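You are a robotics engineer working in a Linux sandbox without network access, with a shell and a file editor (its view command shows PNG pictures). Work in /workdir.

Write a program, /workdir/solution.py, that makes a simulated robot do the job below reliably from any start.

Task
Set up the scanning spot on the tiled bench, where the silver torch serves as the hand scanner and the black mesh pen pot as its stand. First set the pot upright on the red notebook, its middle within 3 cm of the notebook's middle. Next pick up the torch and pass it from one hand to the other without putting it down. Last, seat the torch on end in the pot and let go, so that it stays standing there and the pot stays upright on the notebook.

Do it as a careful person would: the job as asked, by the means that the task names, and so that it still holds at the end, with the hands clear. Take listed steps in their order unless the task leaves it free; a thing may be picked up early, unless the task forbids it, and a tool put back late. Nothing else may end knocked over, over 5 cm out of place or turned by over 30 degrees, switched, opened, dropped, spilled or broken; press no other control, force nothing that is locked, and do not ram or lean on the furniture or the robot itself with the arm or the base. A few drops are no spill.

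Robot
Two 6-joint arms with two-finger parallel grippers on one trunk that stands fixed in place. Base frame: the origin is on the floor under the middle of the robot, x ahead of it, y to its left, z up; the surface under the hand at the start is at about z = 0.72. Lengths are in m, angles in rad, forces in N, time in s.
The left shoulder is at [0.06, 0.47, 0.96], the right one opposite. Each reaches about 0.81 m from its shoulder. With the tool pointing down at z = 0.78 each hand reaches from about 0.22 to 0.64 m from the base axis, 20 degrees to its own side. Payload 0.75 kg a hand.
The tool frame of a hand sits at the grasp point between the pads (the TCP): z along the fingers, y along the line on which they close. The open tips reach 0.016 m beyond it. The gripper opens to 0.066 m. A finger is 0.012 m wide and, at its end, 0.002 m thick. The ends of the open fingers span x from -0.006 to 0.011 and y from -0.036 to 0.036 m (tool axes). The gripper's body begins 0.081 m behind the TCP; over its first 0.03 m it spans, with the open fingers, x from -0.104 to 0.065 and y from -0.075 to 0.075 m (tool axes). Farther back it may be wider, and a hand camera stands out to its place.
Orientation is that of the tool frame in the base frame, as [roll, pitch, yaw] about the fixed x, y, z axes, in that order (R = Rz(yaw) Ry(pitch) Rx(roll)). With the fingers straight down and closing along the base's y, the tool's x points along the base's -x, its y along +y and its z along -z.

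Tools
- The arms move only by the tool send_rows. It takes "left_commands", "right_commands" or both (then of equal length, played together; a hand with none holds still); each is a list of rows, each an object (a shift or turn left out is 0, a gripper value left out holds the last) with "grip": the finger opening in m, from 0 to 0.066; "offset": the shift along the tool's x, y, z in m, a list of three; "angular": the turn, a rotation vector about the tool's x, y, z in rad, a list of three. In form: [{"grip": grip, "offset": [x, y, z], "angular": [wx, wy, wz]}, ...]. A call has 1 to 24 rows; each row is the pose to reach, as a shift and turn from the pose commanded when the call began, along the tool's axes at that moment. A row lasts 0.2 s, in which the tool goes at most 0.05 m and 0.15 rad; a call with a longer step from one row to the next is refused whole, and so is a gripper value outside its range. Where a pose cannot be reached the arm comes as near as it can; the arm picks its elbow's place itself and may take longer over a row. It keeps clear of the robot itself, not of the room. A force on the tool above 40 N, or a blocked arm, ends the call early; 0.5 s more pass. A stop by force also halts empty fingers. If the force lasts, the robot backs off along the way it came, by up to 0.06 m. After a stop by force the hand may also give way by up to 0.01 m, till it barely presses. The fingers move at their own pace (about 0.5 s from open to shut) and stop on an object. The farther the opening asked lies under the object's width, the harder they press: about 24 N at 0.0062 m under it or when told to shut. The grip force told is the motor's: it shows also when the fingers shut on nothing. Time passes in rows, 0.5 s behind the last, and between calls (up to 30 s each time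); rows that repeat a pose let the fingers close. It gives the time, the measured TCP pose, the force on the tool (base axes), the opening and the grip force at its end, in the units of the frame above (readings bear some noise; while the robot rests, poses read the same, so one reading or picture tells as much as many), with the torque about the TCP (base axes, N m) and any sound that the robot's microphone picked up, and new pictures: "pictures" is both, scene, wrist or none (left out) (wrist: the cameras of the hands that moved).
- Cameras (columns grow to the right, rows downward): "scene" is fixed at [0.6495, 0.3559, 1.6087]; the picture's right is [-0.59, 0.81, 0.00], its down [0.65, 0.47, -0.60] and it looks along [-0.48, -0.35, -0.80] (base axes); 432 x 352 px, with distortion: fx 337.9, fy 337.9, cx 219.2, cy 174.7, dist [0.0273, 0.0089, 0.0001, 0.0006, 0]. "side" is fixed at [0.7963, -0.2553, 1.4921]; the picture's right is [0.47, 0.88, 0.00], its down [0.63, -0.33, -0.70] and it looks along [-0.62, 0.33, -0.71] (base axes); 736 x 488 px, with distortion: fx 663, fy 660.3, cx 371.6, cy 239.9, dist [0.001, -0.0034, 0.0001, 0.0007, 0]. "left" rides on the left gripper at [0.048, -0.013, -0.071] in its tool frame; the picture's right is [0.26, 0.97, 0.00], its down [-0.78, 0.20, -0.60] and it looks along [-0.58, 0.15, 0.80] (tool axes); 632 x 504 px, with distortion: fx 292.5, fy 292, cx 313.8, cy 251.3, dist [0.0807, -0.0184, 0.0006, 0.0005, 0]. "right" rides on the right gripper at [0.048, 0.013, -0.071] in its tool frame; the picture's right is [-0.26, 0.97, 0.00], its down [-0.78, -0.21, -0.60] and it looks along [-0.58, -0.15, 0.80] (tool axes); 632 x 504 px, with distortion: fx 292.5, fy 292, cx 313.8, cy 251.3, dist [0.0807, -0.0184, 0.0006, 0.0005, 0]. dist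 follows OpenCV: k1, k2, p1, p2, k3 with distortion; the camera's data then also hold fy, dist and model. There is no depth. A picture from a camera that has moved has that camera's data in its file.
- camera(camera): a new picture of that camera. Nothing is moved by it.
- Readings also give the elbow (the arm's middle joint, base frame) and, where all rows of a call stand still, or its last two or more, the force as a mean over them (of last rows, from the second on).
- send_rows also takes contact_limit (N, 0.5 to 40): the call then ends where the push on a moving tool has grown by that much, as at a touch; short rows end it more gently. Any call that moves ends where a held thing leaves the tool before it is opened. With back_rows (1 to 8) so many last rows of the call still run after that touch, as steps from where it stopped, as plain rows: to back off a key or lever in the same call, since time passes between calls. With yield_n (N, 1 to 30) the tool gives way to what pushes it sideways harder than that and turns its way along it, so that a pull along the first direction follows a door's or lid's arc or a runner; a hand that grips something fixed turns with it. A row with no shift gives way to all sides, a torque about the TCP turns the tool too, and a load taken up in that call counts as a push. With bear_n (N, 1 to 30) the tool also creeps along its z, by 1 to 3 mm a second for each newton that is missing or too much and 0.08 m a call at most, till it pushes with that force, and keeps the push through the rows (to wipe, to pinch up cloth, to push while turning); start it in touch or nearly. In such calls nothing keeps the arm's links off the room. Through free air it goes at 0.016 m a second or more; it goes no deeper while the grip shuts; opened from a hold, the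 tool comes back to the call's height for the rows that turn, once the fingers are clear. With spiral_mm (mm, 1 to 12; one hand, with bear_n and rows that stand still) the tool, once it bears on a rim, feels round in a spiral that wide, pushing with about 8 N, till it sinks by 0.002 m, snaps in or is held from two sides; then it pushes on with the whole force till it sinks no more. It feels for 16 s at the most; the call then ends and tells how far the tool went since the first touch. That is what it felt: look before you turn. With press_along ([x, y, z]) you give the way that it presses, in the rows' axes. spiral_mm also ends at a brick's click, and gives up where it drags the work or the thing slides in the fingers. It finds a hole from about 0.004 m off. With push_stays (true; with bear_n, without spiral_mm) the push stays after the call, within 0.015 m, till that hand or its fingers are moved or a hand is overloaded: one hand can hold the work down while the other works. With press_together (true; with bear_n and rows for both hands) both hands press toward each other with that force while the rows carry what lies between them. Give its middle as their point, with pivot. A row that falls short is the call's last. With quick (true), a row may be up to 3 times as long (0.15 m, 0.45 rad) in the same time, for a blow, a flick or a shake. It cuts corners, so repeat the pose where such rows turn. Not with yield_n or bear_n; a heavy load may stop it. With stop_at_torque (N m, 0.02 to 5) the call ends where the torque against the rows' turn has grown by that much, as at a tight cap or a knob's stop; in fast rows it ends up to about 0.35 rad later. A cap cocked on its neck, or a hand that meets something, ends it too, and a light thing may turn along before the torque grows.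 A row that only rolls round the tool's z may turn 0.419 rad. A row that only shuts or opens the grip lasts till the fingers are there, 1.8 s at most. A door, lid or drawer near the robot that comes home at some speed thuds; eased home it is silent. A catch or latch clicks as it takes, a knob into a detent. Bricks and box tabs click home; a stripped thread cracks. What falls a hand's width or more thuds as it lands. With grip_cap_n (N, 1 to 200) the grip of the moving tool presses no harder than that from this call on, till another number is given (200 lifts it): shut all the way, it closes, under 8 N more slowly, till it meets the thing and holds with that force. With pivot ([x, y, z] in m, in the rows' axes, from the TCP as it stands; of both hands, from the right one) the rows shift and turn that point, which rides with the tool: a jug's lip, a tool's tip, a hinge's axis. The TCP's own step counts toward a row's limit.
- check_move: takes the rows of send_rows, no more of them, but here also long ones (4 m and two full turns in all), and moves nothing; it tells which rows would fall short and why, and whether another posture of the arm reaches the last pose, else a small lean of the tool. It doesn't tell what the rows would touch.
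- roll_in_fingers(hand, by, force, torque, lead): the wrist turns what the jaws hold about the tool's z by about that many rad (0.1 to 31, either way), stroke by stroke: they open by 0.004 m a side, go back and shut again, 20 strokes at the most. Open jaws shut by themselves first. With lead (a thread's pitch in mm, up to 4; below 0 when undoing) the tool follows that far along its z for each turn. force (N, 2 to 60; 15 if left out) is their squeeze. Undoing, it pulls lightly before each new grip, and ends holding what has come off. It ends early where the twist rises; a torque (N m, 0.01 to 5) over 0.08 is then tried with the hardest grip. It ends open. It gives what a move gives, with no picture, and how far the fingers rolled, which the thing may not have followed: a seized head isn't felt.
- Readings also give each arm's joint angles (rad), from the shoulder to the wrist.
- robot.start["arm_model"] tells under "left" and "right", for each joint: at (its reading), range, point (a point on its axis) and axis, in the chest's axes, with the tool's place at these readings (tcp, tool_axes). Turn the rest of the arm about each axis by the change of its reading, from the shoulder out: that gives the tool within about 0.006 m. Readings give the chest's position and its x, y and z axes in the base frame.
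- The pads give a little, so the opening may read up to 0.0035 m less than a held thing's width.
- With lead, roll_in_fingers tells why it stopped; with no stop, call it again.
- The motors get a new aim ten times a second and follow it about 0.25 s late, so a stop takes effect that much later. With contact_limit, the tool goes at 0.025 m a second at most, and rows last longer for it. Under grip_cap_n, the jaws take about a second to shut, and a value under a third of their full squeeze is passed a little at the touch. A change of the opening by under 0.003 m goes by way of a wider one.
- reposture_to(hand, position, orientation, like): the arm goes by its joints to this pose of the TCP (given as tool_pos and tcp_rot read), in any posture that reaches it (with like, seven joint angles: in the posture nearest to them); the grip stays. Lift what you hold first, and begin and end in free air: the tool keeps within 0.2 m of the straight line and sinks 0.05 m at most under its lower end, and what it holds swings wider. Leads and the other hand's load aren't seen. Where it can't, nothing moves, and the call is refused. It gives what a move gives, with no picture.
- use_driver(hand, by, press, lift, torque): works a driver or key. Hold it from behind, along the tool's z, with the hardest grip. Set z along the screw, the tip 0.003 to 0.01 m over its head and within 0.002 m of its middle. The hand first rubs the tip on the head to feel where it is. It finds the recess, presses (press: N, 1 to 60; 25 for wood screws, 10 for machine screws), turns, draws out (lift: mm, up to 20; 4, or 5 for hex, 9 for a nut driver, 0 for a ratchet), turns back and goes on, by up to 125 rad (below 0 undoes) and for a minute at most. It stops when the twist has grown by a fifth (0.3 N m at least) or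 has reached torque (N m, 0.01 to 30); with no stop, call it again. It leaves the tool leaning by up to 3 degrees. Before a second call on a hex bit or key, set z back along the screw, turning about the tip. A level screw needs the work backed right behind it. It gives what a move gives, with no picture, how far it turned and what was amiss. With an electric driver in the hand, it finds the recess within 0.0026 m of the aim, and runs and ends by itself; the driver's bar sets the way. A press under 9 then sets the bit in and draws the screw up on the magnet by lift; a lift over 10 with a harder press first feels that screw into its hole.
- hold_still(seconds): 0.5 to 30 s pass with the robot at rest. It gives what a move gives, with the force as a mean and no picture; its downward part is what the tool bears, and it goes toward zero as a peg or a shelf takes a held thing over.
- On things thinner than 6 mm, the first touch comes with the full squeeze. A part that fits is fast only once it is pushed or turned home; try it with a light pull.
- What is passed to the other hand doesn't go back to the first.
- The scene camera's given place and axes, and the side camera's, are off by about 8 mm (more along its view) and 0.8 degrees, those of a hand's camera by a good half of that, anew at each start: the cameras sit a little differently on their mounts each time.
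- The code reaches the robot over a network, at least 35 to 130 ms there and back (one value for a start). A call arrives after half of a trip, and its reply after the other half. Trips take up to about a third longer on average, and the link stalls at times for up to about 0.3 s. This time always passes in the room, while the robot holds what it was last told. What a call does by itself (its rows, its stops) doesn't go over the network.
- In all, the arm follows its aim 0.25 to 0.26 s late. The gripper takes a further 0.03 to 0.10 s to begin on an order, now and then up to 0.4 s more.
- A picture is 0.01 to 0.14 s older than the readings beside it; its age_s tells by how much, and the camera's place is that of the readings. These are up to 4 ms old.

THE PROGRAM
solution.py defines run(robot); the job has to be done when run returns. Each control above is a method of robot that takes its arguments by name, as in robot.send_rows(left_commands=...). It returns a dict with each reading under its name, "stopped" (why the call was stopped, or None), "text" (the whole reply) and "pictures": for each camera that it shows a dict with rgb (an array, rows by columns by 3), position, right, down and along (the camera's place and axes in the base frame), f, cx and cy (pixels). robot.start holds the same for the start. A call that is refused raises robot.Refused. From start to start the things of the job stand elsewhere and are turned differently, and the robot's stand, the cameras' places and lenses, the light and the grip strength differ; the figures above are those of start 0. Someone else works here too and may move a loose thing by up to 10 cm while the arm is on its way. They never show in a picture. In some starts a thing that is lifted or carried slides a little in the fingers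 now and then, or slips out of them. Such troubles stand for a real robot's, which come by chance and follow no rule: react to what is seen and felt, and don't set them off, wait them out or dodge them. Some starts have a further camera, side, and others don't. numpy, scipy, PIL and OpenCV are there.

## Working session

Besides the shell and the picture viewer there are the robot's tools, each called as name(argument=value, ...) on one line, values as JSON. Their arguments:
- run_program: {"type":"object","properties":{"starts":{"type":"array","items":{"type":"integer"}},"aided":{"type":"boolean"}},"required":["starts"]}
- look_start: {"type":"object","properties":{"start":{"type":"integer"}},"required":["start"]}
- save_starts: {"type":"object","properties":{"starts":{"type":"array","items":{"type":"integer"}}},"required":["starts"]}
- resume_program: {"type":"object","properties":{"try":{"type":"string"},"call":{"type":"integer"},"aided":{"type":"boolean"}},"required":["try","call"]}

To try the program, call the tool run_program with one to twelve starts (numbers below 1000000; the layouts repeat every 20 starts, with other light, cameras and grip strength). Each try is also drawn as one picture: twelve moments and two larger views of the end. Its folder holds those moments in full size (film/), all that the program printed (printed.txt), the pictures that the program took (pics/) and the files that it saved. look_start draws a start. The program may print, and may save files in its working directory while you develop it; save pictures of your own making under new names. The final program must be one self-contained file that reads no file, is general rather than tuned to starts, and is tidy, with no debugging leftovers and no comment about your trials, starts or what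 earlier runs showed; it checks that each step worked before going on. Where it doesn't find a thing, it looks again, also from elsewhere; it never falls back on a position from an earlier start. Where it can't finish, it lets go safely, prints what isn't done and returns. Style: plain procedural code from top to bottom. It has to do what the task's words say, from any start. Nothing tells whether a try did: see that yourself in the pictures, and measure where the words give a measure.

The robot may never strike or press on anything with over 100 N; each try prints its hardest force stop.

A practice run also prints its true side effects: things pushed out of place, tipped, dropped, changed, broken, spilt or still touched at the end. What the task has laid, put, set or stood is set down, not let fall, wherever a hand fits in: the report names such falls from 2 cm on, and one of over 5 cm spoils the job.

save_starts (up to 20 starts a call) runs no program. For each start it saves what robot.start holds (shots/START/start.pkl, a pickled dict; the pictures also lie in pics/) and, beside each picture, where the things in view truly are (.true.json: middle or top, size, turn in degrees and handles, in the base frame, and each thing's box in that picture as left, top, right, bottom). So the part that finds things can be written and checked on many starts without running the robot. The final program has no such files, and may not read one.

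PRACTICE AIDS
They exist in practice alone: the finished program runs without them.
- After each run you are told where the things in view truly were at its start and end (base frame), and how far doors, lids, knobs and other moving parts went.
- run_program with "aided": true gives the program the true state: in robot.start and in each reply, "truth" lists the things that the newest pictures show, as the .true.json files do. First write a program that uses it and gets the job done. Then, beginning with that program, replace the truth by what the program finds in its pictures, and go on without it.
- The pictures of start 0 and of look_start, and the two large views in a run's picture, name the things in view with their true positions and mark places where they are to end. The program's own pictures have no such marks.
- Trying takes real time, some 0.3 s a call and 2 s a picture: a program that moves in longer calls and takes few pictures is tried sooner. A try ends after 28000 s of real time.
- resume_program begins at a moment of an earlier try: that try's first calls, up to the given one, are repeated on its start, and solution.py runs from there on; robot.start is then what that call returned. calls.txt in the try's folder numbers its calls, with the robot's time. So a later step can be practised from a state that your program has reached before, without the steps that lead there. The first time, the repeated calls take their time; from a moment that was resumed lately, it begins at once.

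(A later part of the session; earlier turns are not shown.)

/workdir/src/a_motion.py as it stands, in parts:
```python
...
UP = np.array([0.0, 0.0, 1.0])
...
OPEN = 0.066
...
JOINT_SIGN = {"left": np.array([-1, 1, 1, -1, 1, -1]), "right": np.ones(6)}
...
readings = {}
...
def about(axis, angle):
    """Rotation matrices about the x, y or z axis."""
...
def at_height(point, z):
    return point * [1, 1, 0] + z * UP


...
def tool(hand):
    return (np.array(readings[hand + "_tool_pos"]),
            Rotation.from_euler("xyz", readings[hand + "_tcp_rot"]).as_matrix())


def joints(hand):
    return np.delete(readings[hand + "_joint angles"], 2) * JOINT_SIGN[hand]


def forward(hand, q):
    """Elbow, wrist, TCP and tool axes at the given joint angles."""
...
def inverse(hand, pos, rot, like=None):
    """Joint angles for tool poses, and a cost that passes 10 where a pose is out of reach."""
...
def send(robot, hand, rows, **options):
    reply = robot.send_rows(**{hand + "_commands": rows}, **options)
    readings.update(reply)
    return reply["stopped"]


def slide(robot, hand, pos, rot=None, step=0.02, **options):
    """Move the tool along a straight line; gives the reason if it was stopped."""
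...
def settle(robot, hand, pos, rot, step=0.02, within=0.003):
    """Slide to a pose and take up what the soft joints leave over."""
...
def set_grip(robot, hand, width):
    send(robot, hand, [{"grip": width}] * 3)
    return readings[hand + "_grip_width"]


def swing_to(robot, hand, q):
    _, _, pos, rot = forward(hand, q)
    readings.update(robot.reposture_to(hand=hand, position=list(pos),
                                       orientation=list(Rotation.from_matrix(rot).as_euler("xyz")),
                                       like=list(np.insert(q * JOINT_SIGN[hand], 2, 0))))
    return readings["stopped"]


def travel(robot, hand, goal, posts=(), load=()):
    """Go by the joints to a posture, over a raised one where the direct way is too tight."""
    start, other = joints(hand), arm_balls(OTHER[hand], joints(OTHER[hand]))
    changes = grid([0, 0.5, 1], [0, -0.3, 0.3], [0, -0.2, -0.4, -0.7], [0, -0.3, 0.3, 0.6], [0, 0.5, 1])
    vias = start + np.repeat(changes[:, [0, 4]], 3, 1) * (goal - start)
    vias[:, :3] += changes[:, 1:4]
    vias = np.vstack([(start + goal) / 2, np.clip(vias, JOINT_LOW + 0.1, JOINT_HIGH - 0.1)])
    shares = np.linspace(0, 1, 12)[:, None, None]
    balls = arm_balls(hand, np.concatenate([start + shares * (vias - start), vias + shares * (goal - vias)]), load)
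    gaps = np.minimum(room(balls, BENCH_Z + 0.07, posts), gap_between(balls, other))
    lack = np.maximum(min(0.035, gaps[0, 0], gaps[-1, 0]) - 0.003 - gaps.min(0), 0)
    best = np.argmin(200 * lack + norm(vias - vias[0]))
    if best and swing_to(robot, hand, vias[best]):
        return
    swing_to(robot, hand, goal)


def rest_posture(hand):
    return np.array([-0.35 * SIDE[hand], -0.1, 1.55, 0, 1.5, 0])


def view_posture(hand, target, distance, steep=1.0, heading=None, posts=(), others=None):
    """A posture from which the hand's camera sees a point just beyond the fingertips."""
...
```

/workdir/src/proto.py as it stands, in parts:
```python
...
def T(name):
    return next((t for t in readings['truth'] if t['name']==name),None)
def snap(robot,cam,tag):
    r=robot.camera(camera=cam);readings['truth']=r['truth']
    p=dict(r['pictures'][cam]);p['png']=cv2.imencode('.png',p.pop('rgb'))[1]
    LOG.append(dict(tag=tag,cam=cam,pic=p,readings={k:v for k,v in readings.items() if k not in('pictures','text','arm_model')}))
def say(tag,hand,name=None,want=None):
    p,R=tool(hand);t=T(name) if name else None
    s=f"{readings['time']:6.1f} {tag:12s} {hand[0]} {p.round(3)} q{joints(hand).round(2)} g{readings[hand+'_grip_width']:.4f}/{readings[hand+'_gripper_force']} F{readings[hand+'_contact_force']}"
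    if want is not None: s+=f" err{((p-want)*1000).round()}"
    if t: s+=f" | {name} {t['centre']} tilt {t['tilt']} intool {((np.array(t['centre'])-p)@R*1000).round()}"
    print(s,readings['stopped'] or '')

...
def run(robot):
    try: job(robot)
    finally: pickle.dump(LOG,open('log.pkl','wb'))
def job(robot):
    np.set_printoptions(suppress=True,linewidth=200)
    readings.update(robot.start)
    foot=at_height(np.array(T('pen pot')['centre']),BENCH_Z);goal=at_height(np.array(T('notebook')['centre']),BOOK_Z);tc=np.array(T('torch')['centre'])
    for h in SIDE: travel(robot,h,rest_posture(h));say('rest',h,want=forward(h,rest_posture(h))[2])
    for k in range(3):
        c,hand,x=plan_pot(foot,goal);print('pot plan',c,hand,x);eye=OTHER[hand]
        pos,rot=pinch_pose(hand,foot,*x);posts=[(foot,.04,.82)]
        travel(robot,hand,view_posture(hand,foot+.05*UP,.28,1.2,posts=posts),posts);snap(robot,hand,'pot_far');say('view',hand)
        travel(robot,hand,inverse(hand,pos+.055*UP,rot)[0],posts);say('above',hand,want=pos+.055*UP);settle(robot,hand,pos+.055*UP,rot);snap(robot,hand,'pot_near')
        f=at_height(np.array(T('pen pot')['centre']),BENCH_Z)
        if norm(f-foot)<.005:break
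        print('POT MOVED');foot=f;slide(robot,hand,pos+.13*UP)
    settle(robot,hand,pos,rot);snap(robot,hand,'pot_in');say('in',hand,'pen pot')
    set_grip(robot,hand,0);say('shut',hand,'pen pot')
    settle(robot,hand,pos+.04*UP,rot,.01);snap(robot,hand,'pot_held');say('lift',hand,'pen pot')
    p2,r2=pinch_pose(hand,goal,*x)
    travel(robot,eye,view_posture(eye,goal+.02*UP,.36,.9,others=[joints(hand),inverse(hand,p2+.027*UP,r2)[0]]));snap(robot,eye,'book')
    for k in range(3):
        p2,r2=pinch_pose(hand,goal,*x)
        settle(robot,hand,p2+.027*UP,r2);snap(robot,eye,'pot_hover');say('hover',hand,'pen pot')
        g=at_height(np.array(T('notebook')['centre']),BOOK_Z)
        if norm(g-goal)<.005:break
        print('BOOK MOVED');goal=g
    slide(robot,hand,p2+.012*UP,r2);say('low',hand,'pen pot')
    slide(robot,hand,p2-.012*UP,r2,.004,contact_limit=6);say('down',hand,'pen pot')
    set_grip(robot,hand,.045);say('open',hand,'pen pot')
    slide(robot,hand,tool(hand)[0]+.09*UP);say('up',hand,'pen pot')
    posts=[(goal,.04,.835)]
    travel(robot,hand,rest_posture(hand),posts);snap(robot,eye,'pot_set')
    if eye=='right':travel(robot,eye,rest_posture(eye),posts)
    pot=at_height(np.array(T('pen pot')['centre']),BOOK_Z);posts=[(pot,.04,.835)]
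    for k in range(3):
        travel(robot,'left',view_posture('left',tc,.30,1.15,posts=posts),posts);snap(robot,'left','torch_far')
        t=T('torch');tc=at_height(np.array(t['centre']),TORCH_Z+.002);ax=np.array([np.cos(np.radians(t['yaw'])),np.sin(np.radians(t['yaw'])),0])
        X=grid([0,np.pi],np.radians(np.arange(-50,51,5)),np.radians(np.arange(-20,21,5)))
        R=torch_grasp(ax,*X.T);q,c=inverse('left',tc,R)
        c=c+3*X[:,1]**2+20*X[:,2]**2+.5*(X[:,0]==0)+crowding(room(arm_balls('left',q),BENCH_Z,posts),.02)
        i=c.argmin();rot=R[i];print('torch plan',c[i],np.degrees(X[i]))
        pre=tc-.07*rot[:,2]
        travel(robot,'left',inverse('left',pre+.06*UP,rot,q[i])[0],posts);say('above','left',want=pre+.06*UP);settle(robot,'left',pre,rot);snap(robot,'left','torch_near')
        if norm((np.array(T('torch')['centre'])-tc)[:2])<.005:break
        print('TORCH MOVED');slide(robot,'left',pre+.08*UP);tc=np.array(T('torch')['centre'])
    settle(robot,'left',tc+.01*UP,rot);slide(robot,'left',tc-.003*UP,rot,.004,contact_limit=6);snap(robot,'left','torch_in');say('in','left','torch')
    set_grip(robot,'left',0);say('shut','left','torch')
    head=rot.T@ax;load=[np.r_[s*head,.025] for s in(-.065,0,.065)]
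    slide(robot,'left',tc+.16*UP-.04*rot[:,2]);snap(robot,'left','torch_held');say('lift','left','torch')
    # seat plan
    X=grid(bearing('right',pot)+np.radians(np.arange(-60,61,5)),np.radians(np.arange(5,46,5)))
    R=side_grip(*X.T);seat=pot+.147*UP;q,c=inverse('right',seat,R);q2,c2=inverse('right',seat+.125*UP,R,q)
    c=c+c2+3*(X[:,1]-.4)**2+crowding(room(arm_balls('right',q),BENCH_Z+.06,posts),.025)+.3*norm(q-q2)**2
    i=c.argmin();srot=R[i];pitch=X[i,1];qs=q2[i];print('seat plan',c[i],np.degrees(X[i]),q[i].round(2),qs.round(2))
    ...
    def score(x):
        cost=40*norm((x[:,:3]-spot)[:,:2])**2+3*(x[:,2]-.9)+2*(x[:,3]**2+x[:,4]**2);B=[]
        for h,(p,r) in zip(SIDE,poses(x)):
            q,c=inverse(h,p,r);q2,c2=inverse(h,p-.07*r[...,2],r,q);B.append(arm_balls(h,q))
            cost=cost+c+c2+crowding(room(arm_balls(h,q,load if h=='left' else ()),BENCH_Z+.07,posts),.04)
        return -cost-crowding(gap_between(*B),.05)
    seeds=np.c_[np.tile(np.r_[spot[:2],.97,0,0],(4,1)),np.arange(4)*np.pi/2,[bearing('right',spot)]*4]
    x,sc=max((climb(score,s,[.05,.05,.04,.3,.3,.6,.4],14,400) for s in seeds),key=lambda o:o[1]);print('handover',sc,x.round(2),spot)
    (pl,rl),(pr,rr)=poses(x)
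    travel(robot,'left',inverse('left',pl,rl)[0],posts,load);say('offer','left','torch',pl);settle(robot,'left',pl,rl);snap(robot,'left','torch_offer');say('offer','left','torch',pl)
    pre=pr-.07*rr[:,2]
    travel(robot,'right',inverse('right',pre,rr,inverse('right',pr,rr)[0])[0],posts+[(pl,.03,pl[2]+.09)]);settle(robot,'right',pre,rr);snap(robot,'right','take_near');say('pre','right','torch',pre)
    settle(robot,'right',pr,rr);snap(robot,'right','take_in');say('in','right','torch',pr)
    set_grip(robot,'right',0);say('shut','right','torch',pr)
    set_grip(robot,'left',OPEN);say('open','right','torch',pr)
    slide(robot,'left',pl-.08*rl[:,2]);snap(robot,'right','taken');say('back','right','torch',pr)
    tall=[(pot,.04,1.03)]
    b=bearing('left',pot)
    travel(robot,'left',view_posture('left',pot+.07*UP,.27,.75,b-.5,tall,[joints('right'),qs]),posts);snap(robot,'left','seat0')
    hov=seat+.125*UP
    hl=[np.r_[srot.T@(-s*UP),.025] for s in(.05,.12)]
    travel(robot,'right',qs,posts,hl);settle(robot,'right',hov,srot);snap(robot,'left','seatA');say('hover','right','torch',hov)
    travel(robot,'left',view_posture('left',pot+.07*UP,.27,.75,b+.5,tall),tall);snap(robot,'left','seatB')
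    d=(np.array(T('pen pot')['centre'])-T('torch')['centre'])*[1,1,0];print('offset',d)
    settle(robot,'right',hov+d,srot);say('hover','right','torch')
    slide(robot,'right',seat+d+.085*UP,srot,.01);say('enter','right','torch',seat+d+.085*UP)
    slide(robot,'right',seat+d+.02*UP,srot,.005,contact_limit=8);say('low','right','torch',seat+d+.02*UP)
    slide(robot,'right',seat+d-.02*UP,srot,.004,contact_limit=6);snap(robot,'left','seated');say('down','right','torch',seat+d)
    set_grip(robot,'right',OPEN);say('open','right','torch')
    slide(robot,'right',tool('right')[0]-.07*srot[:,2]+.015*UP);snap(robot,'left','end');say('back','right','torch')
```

View /workdir/v/a.png

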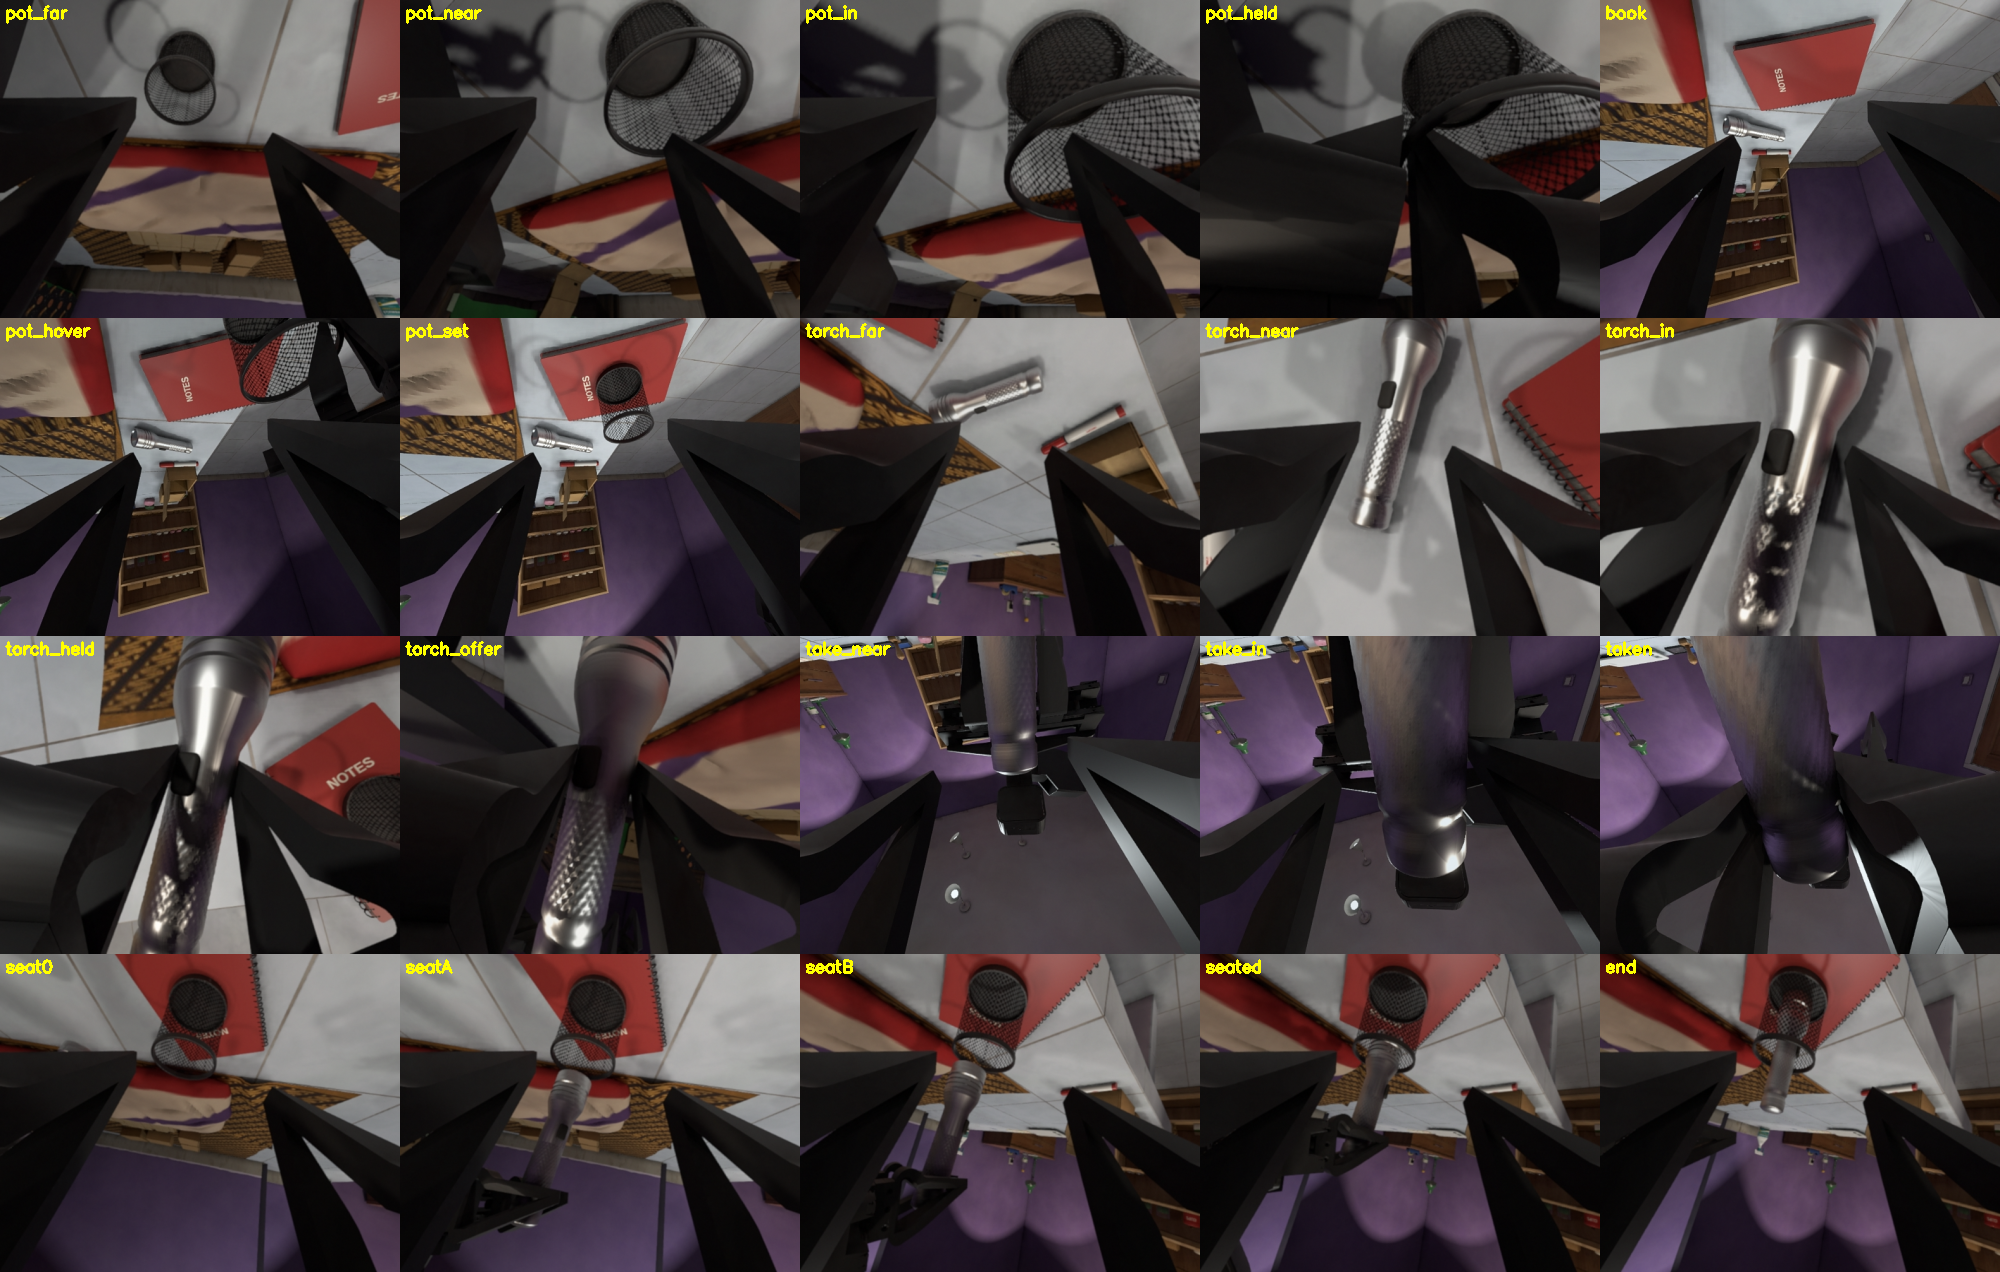

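```bash
cd /workdir; grep '22.4 hover' runs/003_start6/printed.txt | cut -c170-; tail -3 runs/003_start1/calls.txt; cat src/a_motion.py > solution.py; sed -n '1,/^def pinch_pose/p' src/proto.py | head -n -1 >> solution.py; cat >> solution.py <<'E'
def run(robot):
    np.set_printoptions(suppress=True,linewidth=200)
    readings.update(robot.start);readings.update(robot.hold_still(seconds=.5));snap(robot,'scene','x')
    say('start','left','torch')
    q0=joints('left');p0,r0=tool('left')
    rl=about('z',4.8)@about('y',np.pi/2);pl=np.array([.37,-.1,.92]);q1=inverse('left',pl,rl)[0];print(q1)
    print(forward('left',q0+np.linspace(0,1,9)[:,None]*(q1-q0))[2].round(3))
    for s in (1,.25,.5,.75,1,.5,0):
        try: swing_to(robot,'left',q0+s*(q1-q0));say(str(s),'left','torch')
        except robot.Refused as e: print(s,e)
    settle(robot,'left',at_height(p0,.77),r0);say('low','left','torch')
    for n in (3,8,8):
        send(robot,'left',[{}]*n,bear_n=2,press_along=list(tool('left')[1].T@-UP));say('bear','left','torch')
    print([l for l in readings['text'].split('\n') if not l.startswith(('right','chest'))])
    set_grip(robot,'left',.066);say('open','left','torch')
E
```

```text
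8.] stopped in row 15 (left hand): the arm was blocked (hand on the other arm); the commanded pose is now the measured one
35 39.6 s send_rows
36 42.6 s send_rows
37 42.7 s camera
```

resume_program(try="003_start1", call=37, aided=true)

```text
start 1: the program ran to its end; ended at 63 s after 16 calls; force stops 0; side effects: pen pot is still touched; picture: runs/004_start1/film.png
truly, at the start (base frame, m): pen pot middle [0.396, -0.203, 0.769], turned -86.0 degrees; notebook middle [0.305, 0.031, 0.726], turned 6.0 degrees; torch middle [0.296, 0.343, 0.742], turned -158.0 degrees; low wooden cupboard middle [1.047, -0.762, 0.95], turned -90.0 degrees; marker pen middle [0.33, 0.439, 0.729], turned 0.0 degrees
truly, at the end (base frame, m): pen pot middle [0.213, 0.193, 0.769], turned -12.0 degrees; notebook middle [0.305, 0.031, 0.726], turned 6.0 degrees; torch middle [0.371, 0.26, 0.742], turned -150.0 degrees; low wooden cupboard middle [1.047, -0.762, 0.95], turned -90.0 degrees; marker pen middle [0.33, 0.439, 0.729], turned 0.0 degrees; striped cushion middle [0.68, 0.093, 0.75]
truly, parts that move: first lid wing of the open box turns from 90 (shut) to 0 (open) degrees: 6 at the start, 6 to 6 on the way, 6 at the end; first side wall of the open box turns from 90 (shut) to 0 (open) degrees: 90 at the start, 90 to 90 on the way, 90 at the end
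64  0.913]
 [ 0.466  0.205  0.913]
 [ 0.491  0.138  0.916]
 [ 0.494  0.067  0.921]
 [ 0.473 -0.001  0.924]
 [ 0.43  -0.059  0.924]
 [ 0.37  -0.1    0.92 ]]
1 it found no way there; nothing moved
  45.3 0.25         l [0.415 0.268 0.906] q[-0.56  0.1   2.04  0.13  0.68 -0.73] g0.0261/20.9 F[-10.6, 7.0, -0.6] | torch [0.414, 0.262, 0.915] tilt 25 intool [-2. -8. -8.] 
  46.7 0.5          l [0.486 0.144 0.905] q[-0.67  0.33  1.87  0.32  0.16 -0.64] g0.0261/21.2 F[-9.6, 8.6, 0.8] | torch [0.477, 0.135, 0.916] tilt 50 intool [ -2. -14. -10.] 
  48.1 0.75         l [0.47  0.004 0.909] q[-0.78  0.57  1.72  0.57 -0.38 -0.61] g0.0261/21.4 F[-8.5, 11.4, 3.8] | torch [0.446, -0.004, 0.916] tilt 72 intool [  0. -25.  -8.] 
  49.4 1            l [ 0.37  -0.097  0.906] q[-0.9   0.8   1.56  0.76 -0.9  -0.52] g0.0261/20.6 F[-8.4, 11.3, 5.6] | torch [0.349, -0.095, 0.913] tilt 93 intool [ -7. -20.  -4.] 
0.5 it found no way there; nothing moved
0 it found no way there; nothing moved
  55.5 low          l [0.326 0.232 0.8  ] q[-0.67  0.22  2.4   2.34 -0.14 -3.05] g0.0257/21.0 F[16.0, -6.8, -9.1] | torch [0.3, 0.232, 0.81] tilt 69 intool [ 22.  -4. -16.] 
  56.7 bear         l [0.326 0.232 0.8  ] q[-0.67  0.22  2.4   2.28 -0.14 -2.99] g0.0257/21.1 F[15.9, -2.7, -3.5] | torch [0.3, 0.232, 0.81] tilt 69 intool [ 22.  -4. -16.] 
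  58.9 bear         l [0.326 0.231 0.797] q[-0.67  0.23  2.4   2.14 -0.13 -2.86] g0.0257/21.2 F[11.6, 1.6, 1.9] | torch [0.301, 0.23, 0.808] tilt 69 intool [ 22.  -6. -16.] 
  61.0 bear         l [0.326 0.231 0.79 ] q[-0.67  0.25  2.4   1.98 -0.12 -2.69] g0.0257/20.9 F[8.6, 5.4, 5.4] | torch [0.301, 0.229, 0.802] tilt 69 intool [ 21.  -7. -16.] 
['time: 61.0', 'left_tool_pos: [0.3259, 0.231, 0.7904]', 'left_tcp_rot: [-2.766, 0.257, -3.074]', 'left_contact_force: [8.6, 5.4, 5.4]', 'left_mean force: [10.93, 2.38, 2.14]', 'left_moment: [0.06, 0.32, -0.23]', 'left_grip_width: 0.0257', 'left_gripper_force: 20.9', 'left_joint angles: [0.668, 0.253, 0.0, 2.402, -1.977, -0.124, 2.693]', 'left_elbow: [0.1653, 0.3908, 1.2368]', "left joints allow a turn about the tool's z of: [5.76, -0.349]"]
  63.3 open         l [0.327 0.23  0.791] q[-0.67  0.26  2.4   1.91 -0.12 -2.63] g0.0663/0.2 F[0.1, 0.9, 0.8] | torch [0.371, 0.26, 0.742] tilt 36 intool [-32.  47.  45.]
```

```bash
cd /workdir; python3 - <<'E'
s=open('src/a_motion.py').read()
a=s.index('def swing_to');b=s.index('def travel')
s=s[:a]+'''def swing_to(robot, hand, q):
    """Move by the joints, in shorter stages where the robot declines the whole way."""
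    _, _, pos, rot = forward(hand, q)
    try:
        readings.update(robot.reposture_to(hand=hand, position=list(pos),
                                           orientation=list(Rotation.from_matrix(rot).as_euler("xyz")),
                                           like=list(np.insert(q * JOINT_SIGN[hand], 2, 0))))
        return readings["stopped"]
    except robot.Refused:
        print('refused',np.abs(q - joints(hand)).max())  # DEBUG
        if np.abs(q - joints(hand)).max() < 0.3:
            return slide(robot, hand, pos, rot)
        return swing_to(robot, hand, (joints(hand) + q) / 2) or swing_to(robot, hand, q)


'''+s[b:]
s=s.replace('min(0.035,','min(0.05,')
open('src/a_motion.py','w').write(s)
s=open('src/proto.py').read()
s=s.replace("""    travel(robot,eye,view_posture(eye,goal+.02*UP,.36,.9,others=[joints(hand),inverse(hand,p2+.027*UP,r2)[0]]));snap(robot,eye,'book')\n""","")
s=s.replace("""settle(robot,hand,p2+.027*UP,r2);snap(robot,eye""","""settle(robot,hand,p2+.027*UP,r2);travel(robot,eye,view_posture(eye,goal+.02*UP,.38,.9));snap(robot,eye""")
s=s.replace("print('BOOK MOVED');goal=g","print('BOOK MOVED');goal=g;travel(robot,eye,rest_posture(eye))")
s=s.replace("slide(robot,hand,p2-.012*UP,r2,.004,contact_limit=6)","bear(robot,hand)")
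s=s.replace("settle(robot,'left',tc+.01*UP,rot);slide(robot,'left',tc-.003*UP,rot,.004,contact_limit=6)","settle(robot,'left',tc+.01*UP,rot);bear(robot,'left')")
s=s.replace("slide(robot,'right',seat+d+.02*UP,srot,.005,contact_limit=8)","slide(robot,'right',seat+d+.015*UP,srot,.008)")
s=s.replace("slide(robot,'right',seat+d-.02*UP,srot,.004,contact_limit=6)","bear(robot,'right')")
s=s.replace("say('up',hand,'pen pot')","set_grip(robot,hand,OPEN)")
s=s.replace("BENCH_Z+.07,posts),.04)","BENCH_Z+.06,posts),.06)")
s=s.replace("""    pre=pr-.07*rr[:,2]
""","""    pr=pr+np.array(T('torch')['centre'])-pl
    pre=pr-.12*rr[:,2]
""")
s=s.replace("snap(robot,'right','take_near');say('pre','right','torch',pre)","snap(robot,'right','take_far');settle(robot,'right',pr-.06*rr[:,2],rr);snap(robot,'right','take_near')")
s=s.replace(".27,.75,",".27,.9,")
s=s.replace(";say('rest',h,want=forward(h,rest_posture(h))[2])","")
s=s.replace("def run(robot):","""def bear(robot,hand): send(robot,hand,[{}]*10,bear_n=2,press_along=list(tool(hand)[1].T@-UP))
_send=send
def send(robot,hand,rows,**o):
    r=_send(robot,hand,rows,**o)
    if r: print('STOP',readings['time'],r)
    for l in readings['text'].split('\\n'):
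        if not l.startswith(('left','right','chest','time')): print('TEXT',l[:200])
    return r
def run(robot):""")
s=s.replace("    try: job(robot)","""    import sys;sys.stdout=open('out.txt','w',buffering=1)
    try: job(robot)""")
open('src/proto.py','w').write(s)
E
cat src/a_motion.py src/proto.py > solution.py
```

```text
(no output)
```

run_program(starts=[1,2,3,4,9,12,13,15], aided=true)

```text
start 1: the program ran to its end; ended at 98 s after 84 calls; force stops 0; side effects: none; picture: runs/005_start1/film.png
truly, at the start (base frame, m): pen pot middle [0.396, -0.203, 0.769], turned -86.0 degrees; notebook middle [0.305, 0.031, 0.726], turned 6.0 degrees; torch middle [0.296, 0.343, 0.742], turned -158.0 degrees; low wooden cupboard middle [1.047, -0.762, 0.95], turned -90.0 degrees; marker pen middle [0.33, 0.439, 0.729], turned 0.0 degrees
truly, at the end (base frame, m): pen pot middle [0.3, 0.044, 0.782], turned -63.0 degrees; notebook middle [0.305, 0.031, 0.726], turned 6.0 degrees; torch middle [0.3, 0.041, 0.819], turned -65.0 degrees; low wooden cupboard middle [1.047, -0.762, 0.95], turned -90.0 degrees; marker pen middle [0.33, 0.439, 0.729], turned 0.0 degrees; striped cushion middle [0.68, 0.093, 0.75]
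truly, parts that move: first lid wing of the open box turns from 90 (shut) to 0 (open) degrees: 6 at the start, 6 to 6 on the way, 6 at the end; first side wall of the open box turns from 90 (shut) to 0 (open) degrees: 90 at the start, 90 to 90 on the way, 90 at the end

start 2: the program ran to its end; ended at 92 s after 75 calls; force stops 0; side effects: none; picture: runs/005_start2/film.png
truly, at the start (base frame, m): pen pot middle [0.365, -0.157, 0.769], turned 86.0 degrees; notebook middle [0.399, 0.076, 0.726], turned -10.0 degrees; torch middle [0.412, 0.246, 0.742], turned -169.0 degrees; low wooden cupboard middle [1.147, -1.062, 0.95], turned -90.0 degrees; first lid wing of the open box middle [0.473, 0.444, 0.819], turned to 6.0 degrees (shut 90.0, open 0.0); marker pen middle [0.43, 0.419, 0.729], turned 0.0 degrees
truly, at the end (base frame, m): pen pot middle [0.404, 0.075, 0.782], turned 100.0 degrees; notebook middle [0.399, 0.076, 0.726], turned -10.0 degrees; torch middle [0.406, 0.066, 0.819], turned -70.0 degrees; low wooden cupboard middle [1.147, -1.062, 0.95], turned -90.0 degrees; first lid wing of the open box middle [0.473, 0.444, 0.819], turned to 6.0 degrees (shut 90.0, open 0.0); marker pen middle [0.43, 0.419, 0.729], turned 0.0 degrees; first side wall of the open box middle [0.415, 0.458, 0.748], turned to 90.0 degrees (shut 90.0, open 0.0); first back ear of the open box middle [0.466, 0.478, 0.748], turned to 90.0 degrees (shut 90.0, open 0.0); rim fold of the open box middle [0.364, 0.53, 0.775], turned to 90.0 degrees (shut 90.0, open 0.0); tuck flap of the open box middle [0.483, 0.53, 0.884], turned to 4.0 degrees (shut 90.0, open 0.0); front wall of the open box middle [0.362, 0.53, 0.748], turned to 90.0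 degrees (shut 90.0, open 0.0); locking flap of the open box middle [0.366, 0.53, 0.748], turned to 90.0 degrees (shut 90.0, open 0.0); lid of the open box middle [0.475, 0.53, 0.823], turned to -8.0 degrees (shut 90.0, open -10.0)
truly, parts that move: first lid wing of the open box turns from 90 (shut) to 0 (open) degrees: 6 at the start, 6 to 6 on the way, 6 at the end; tuck flap of the open box turns from 90 (shut) to 0 (open) degrees: 4 at the start, 4 to 4 on the way, 4 at the end; lid of the open box turns from 90 (shut) to -10 (open) degrees: -8 at the start, -8 to -8 on the way, -8 at the end; first side wall of the open box turns from 90 (shut) to 0 (open) degrees: 90 at the start, 90 to 90 on the way, 90 at the end; rim fold of the open box turns from 90 (shut) to 0 (open) degrees: 90 at the start, 90 to 90 on the way, 90 at the end; first front ear of the open box turns from 90 (shut) to 0 (open) degrees: 90 at the start, 90 to 90 on the way, 90 at the end; first back ear of the open box turns from 90 (shut) to 0 (open) degrees: 90 at the start, 90 to 90 on the way, 90 at the end; second lid wing of the open box turns from 90 (shut) to 0 (open) degrees: 3 at the start, 3 to 3 on the way, 3 at the end

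start 3: the simulator could not run this start; take another

start 4: the simulator could not run this start; take another

start 9: the program ran to its end; ended at 101 s after 83 calls; force stops 0; side effects: none; picture: runs/005_start9/film.png
truly, at the start (base frame, m): pen pot middle [0.317, 0.052, 0.769], turned -166.0 degrees; notebook middle [0.328, 0.242, 0.726], turned -62.0 degrees; torch middle [0.336, 0.443, 0.742], turned -153.0 degrees; low wooden cupboard middle [1.047, -0.662, 0.95], turned -90.0 degrees; marker pen middle [0.33, 0.546, 0.729], turned 0.0 degrees
truly, at the end (base frame, m): pen pot middle [0.332, 0.236, 0.782], turned -149.0 degrees; notebook middle [0.328, 0.242, 0.726], turned -62.0 degrees; torch middle [0.33, 0.237, 0.819], turned -58.0 degrees; low wooden cupboard middle [1.047, -0.662, 0.95], turned -90.0 degrees; marker pen middle [0.33, 0.546, 0.729], turned 0.0 degrees; striped cushion middle [0.68, 0.193, 0.75]
truly, parts that move: first lid wing of the open box turns from 90 (shut) to 0 (open) degrees: 6 at the start, 6 to 6 on the way, 6 at the end; first side wall of the open box turns from 90 (shut) to 0 (open) degrees: 90 at the start, 90 to 90 on the way, 90 at the end; upper wooden drawer slides from 0 (shut) to 280 (open) mm: 0 at the start, 0 to 0 on the way, 0 at the end

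start 12: the simulator could not run this start; take another

start 13: the program ran to its end; ended at 95 s after 76 calls; force stops 0; side effects: none; picture: runs/005_start13/film.png
truly, at the start (base frame, m): pen pot middle [0.351, -0.161, 0.769], turned -127.0 degrees; notebook middle [0.467, -0.035, 0.726], turned 42.0 degrees; torch middle [0.583, 0.065, 0.742], turned 147.0 degrees; low wooden cupboard middle [0.237, -1.244, 0.95], turned -135.0 degrees
truly, at the end (base frame, m): pen pot middle [0.476, -0.041, 0.782], turned -136.0 degrees; notebook middle [0.467, -0.035, 0.726], turned 42.0 degrees; torch middle [0.482, -0.043, 0.819], turned -43.0 degrees; low wooden cupboard middle [0.237, -1.244, 0.95], turned -135.0 degrees; striped cushion middle [0.582, -0.38, 0.75]; marker pen middle [0.677, 0.21, 0.729], turned -45.0 degrees
truly, parts that move: first lid wing of the open box turns from 90 (shut) to 0 (open) degrees: 6 at the start, 6 to 6 on the way, 6 at the end; first side wall of the open box turns from 90 (shut) to 0 (open) degrees: 90 at the start, 90 to 90 on the way, 90 at the end; first back ear of the open box turns from 90 (shut) to 0 (open) degrees: 90 at the start, 90 to 90 on the way, 90 at the end; tuck flap of the open box turns from 90 (shut) to 0 (open) degrees: 4 at the start, 4 to 4 on the way, 4 at the end; lid of the open box turns from 90 (shut) to -10 (open) degrees: -8 at the start, -8 to -8 on the way, -8 at the end; rim fold of the open box turns from 90 (shut) to 0 (open) degrees: 90 at the start, 90 to 90 on the way, 90 at the end; back wall of the open box turns from 90 (shut) to 0 (open) degrees: 90 at the start, 90 to 90 on the way, 90 at the end; locking flap of the open box turns from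 90 (shut) to 0 (open) degrees: 90 at the start, 90 to 90 on the way, 90 at the end

start 15: the simulator could not run this start; take another
```

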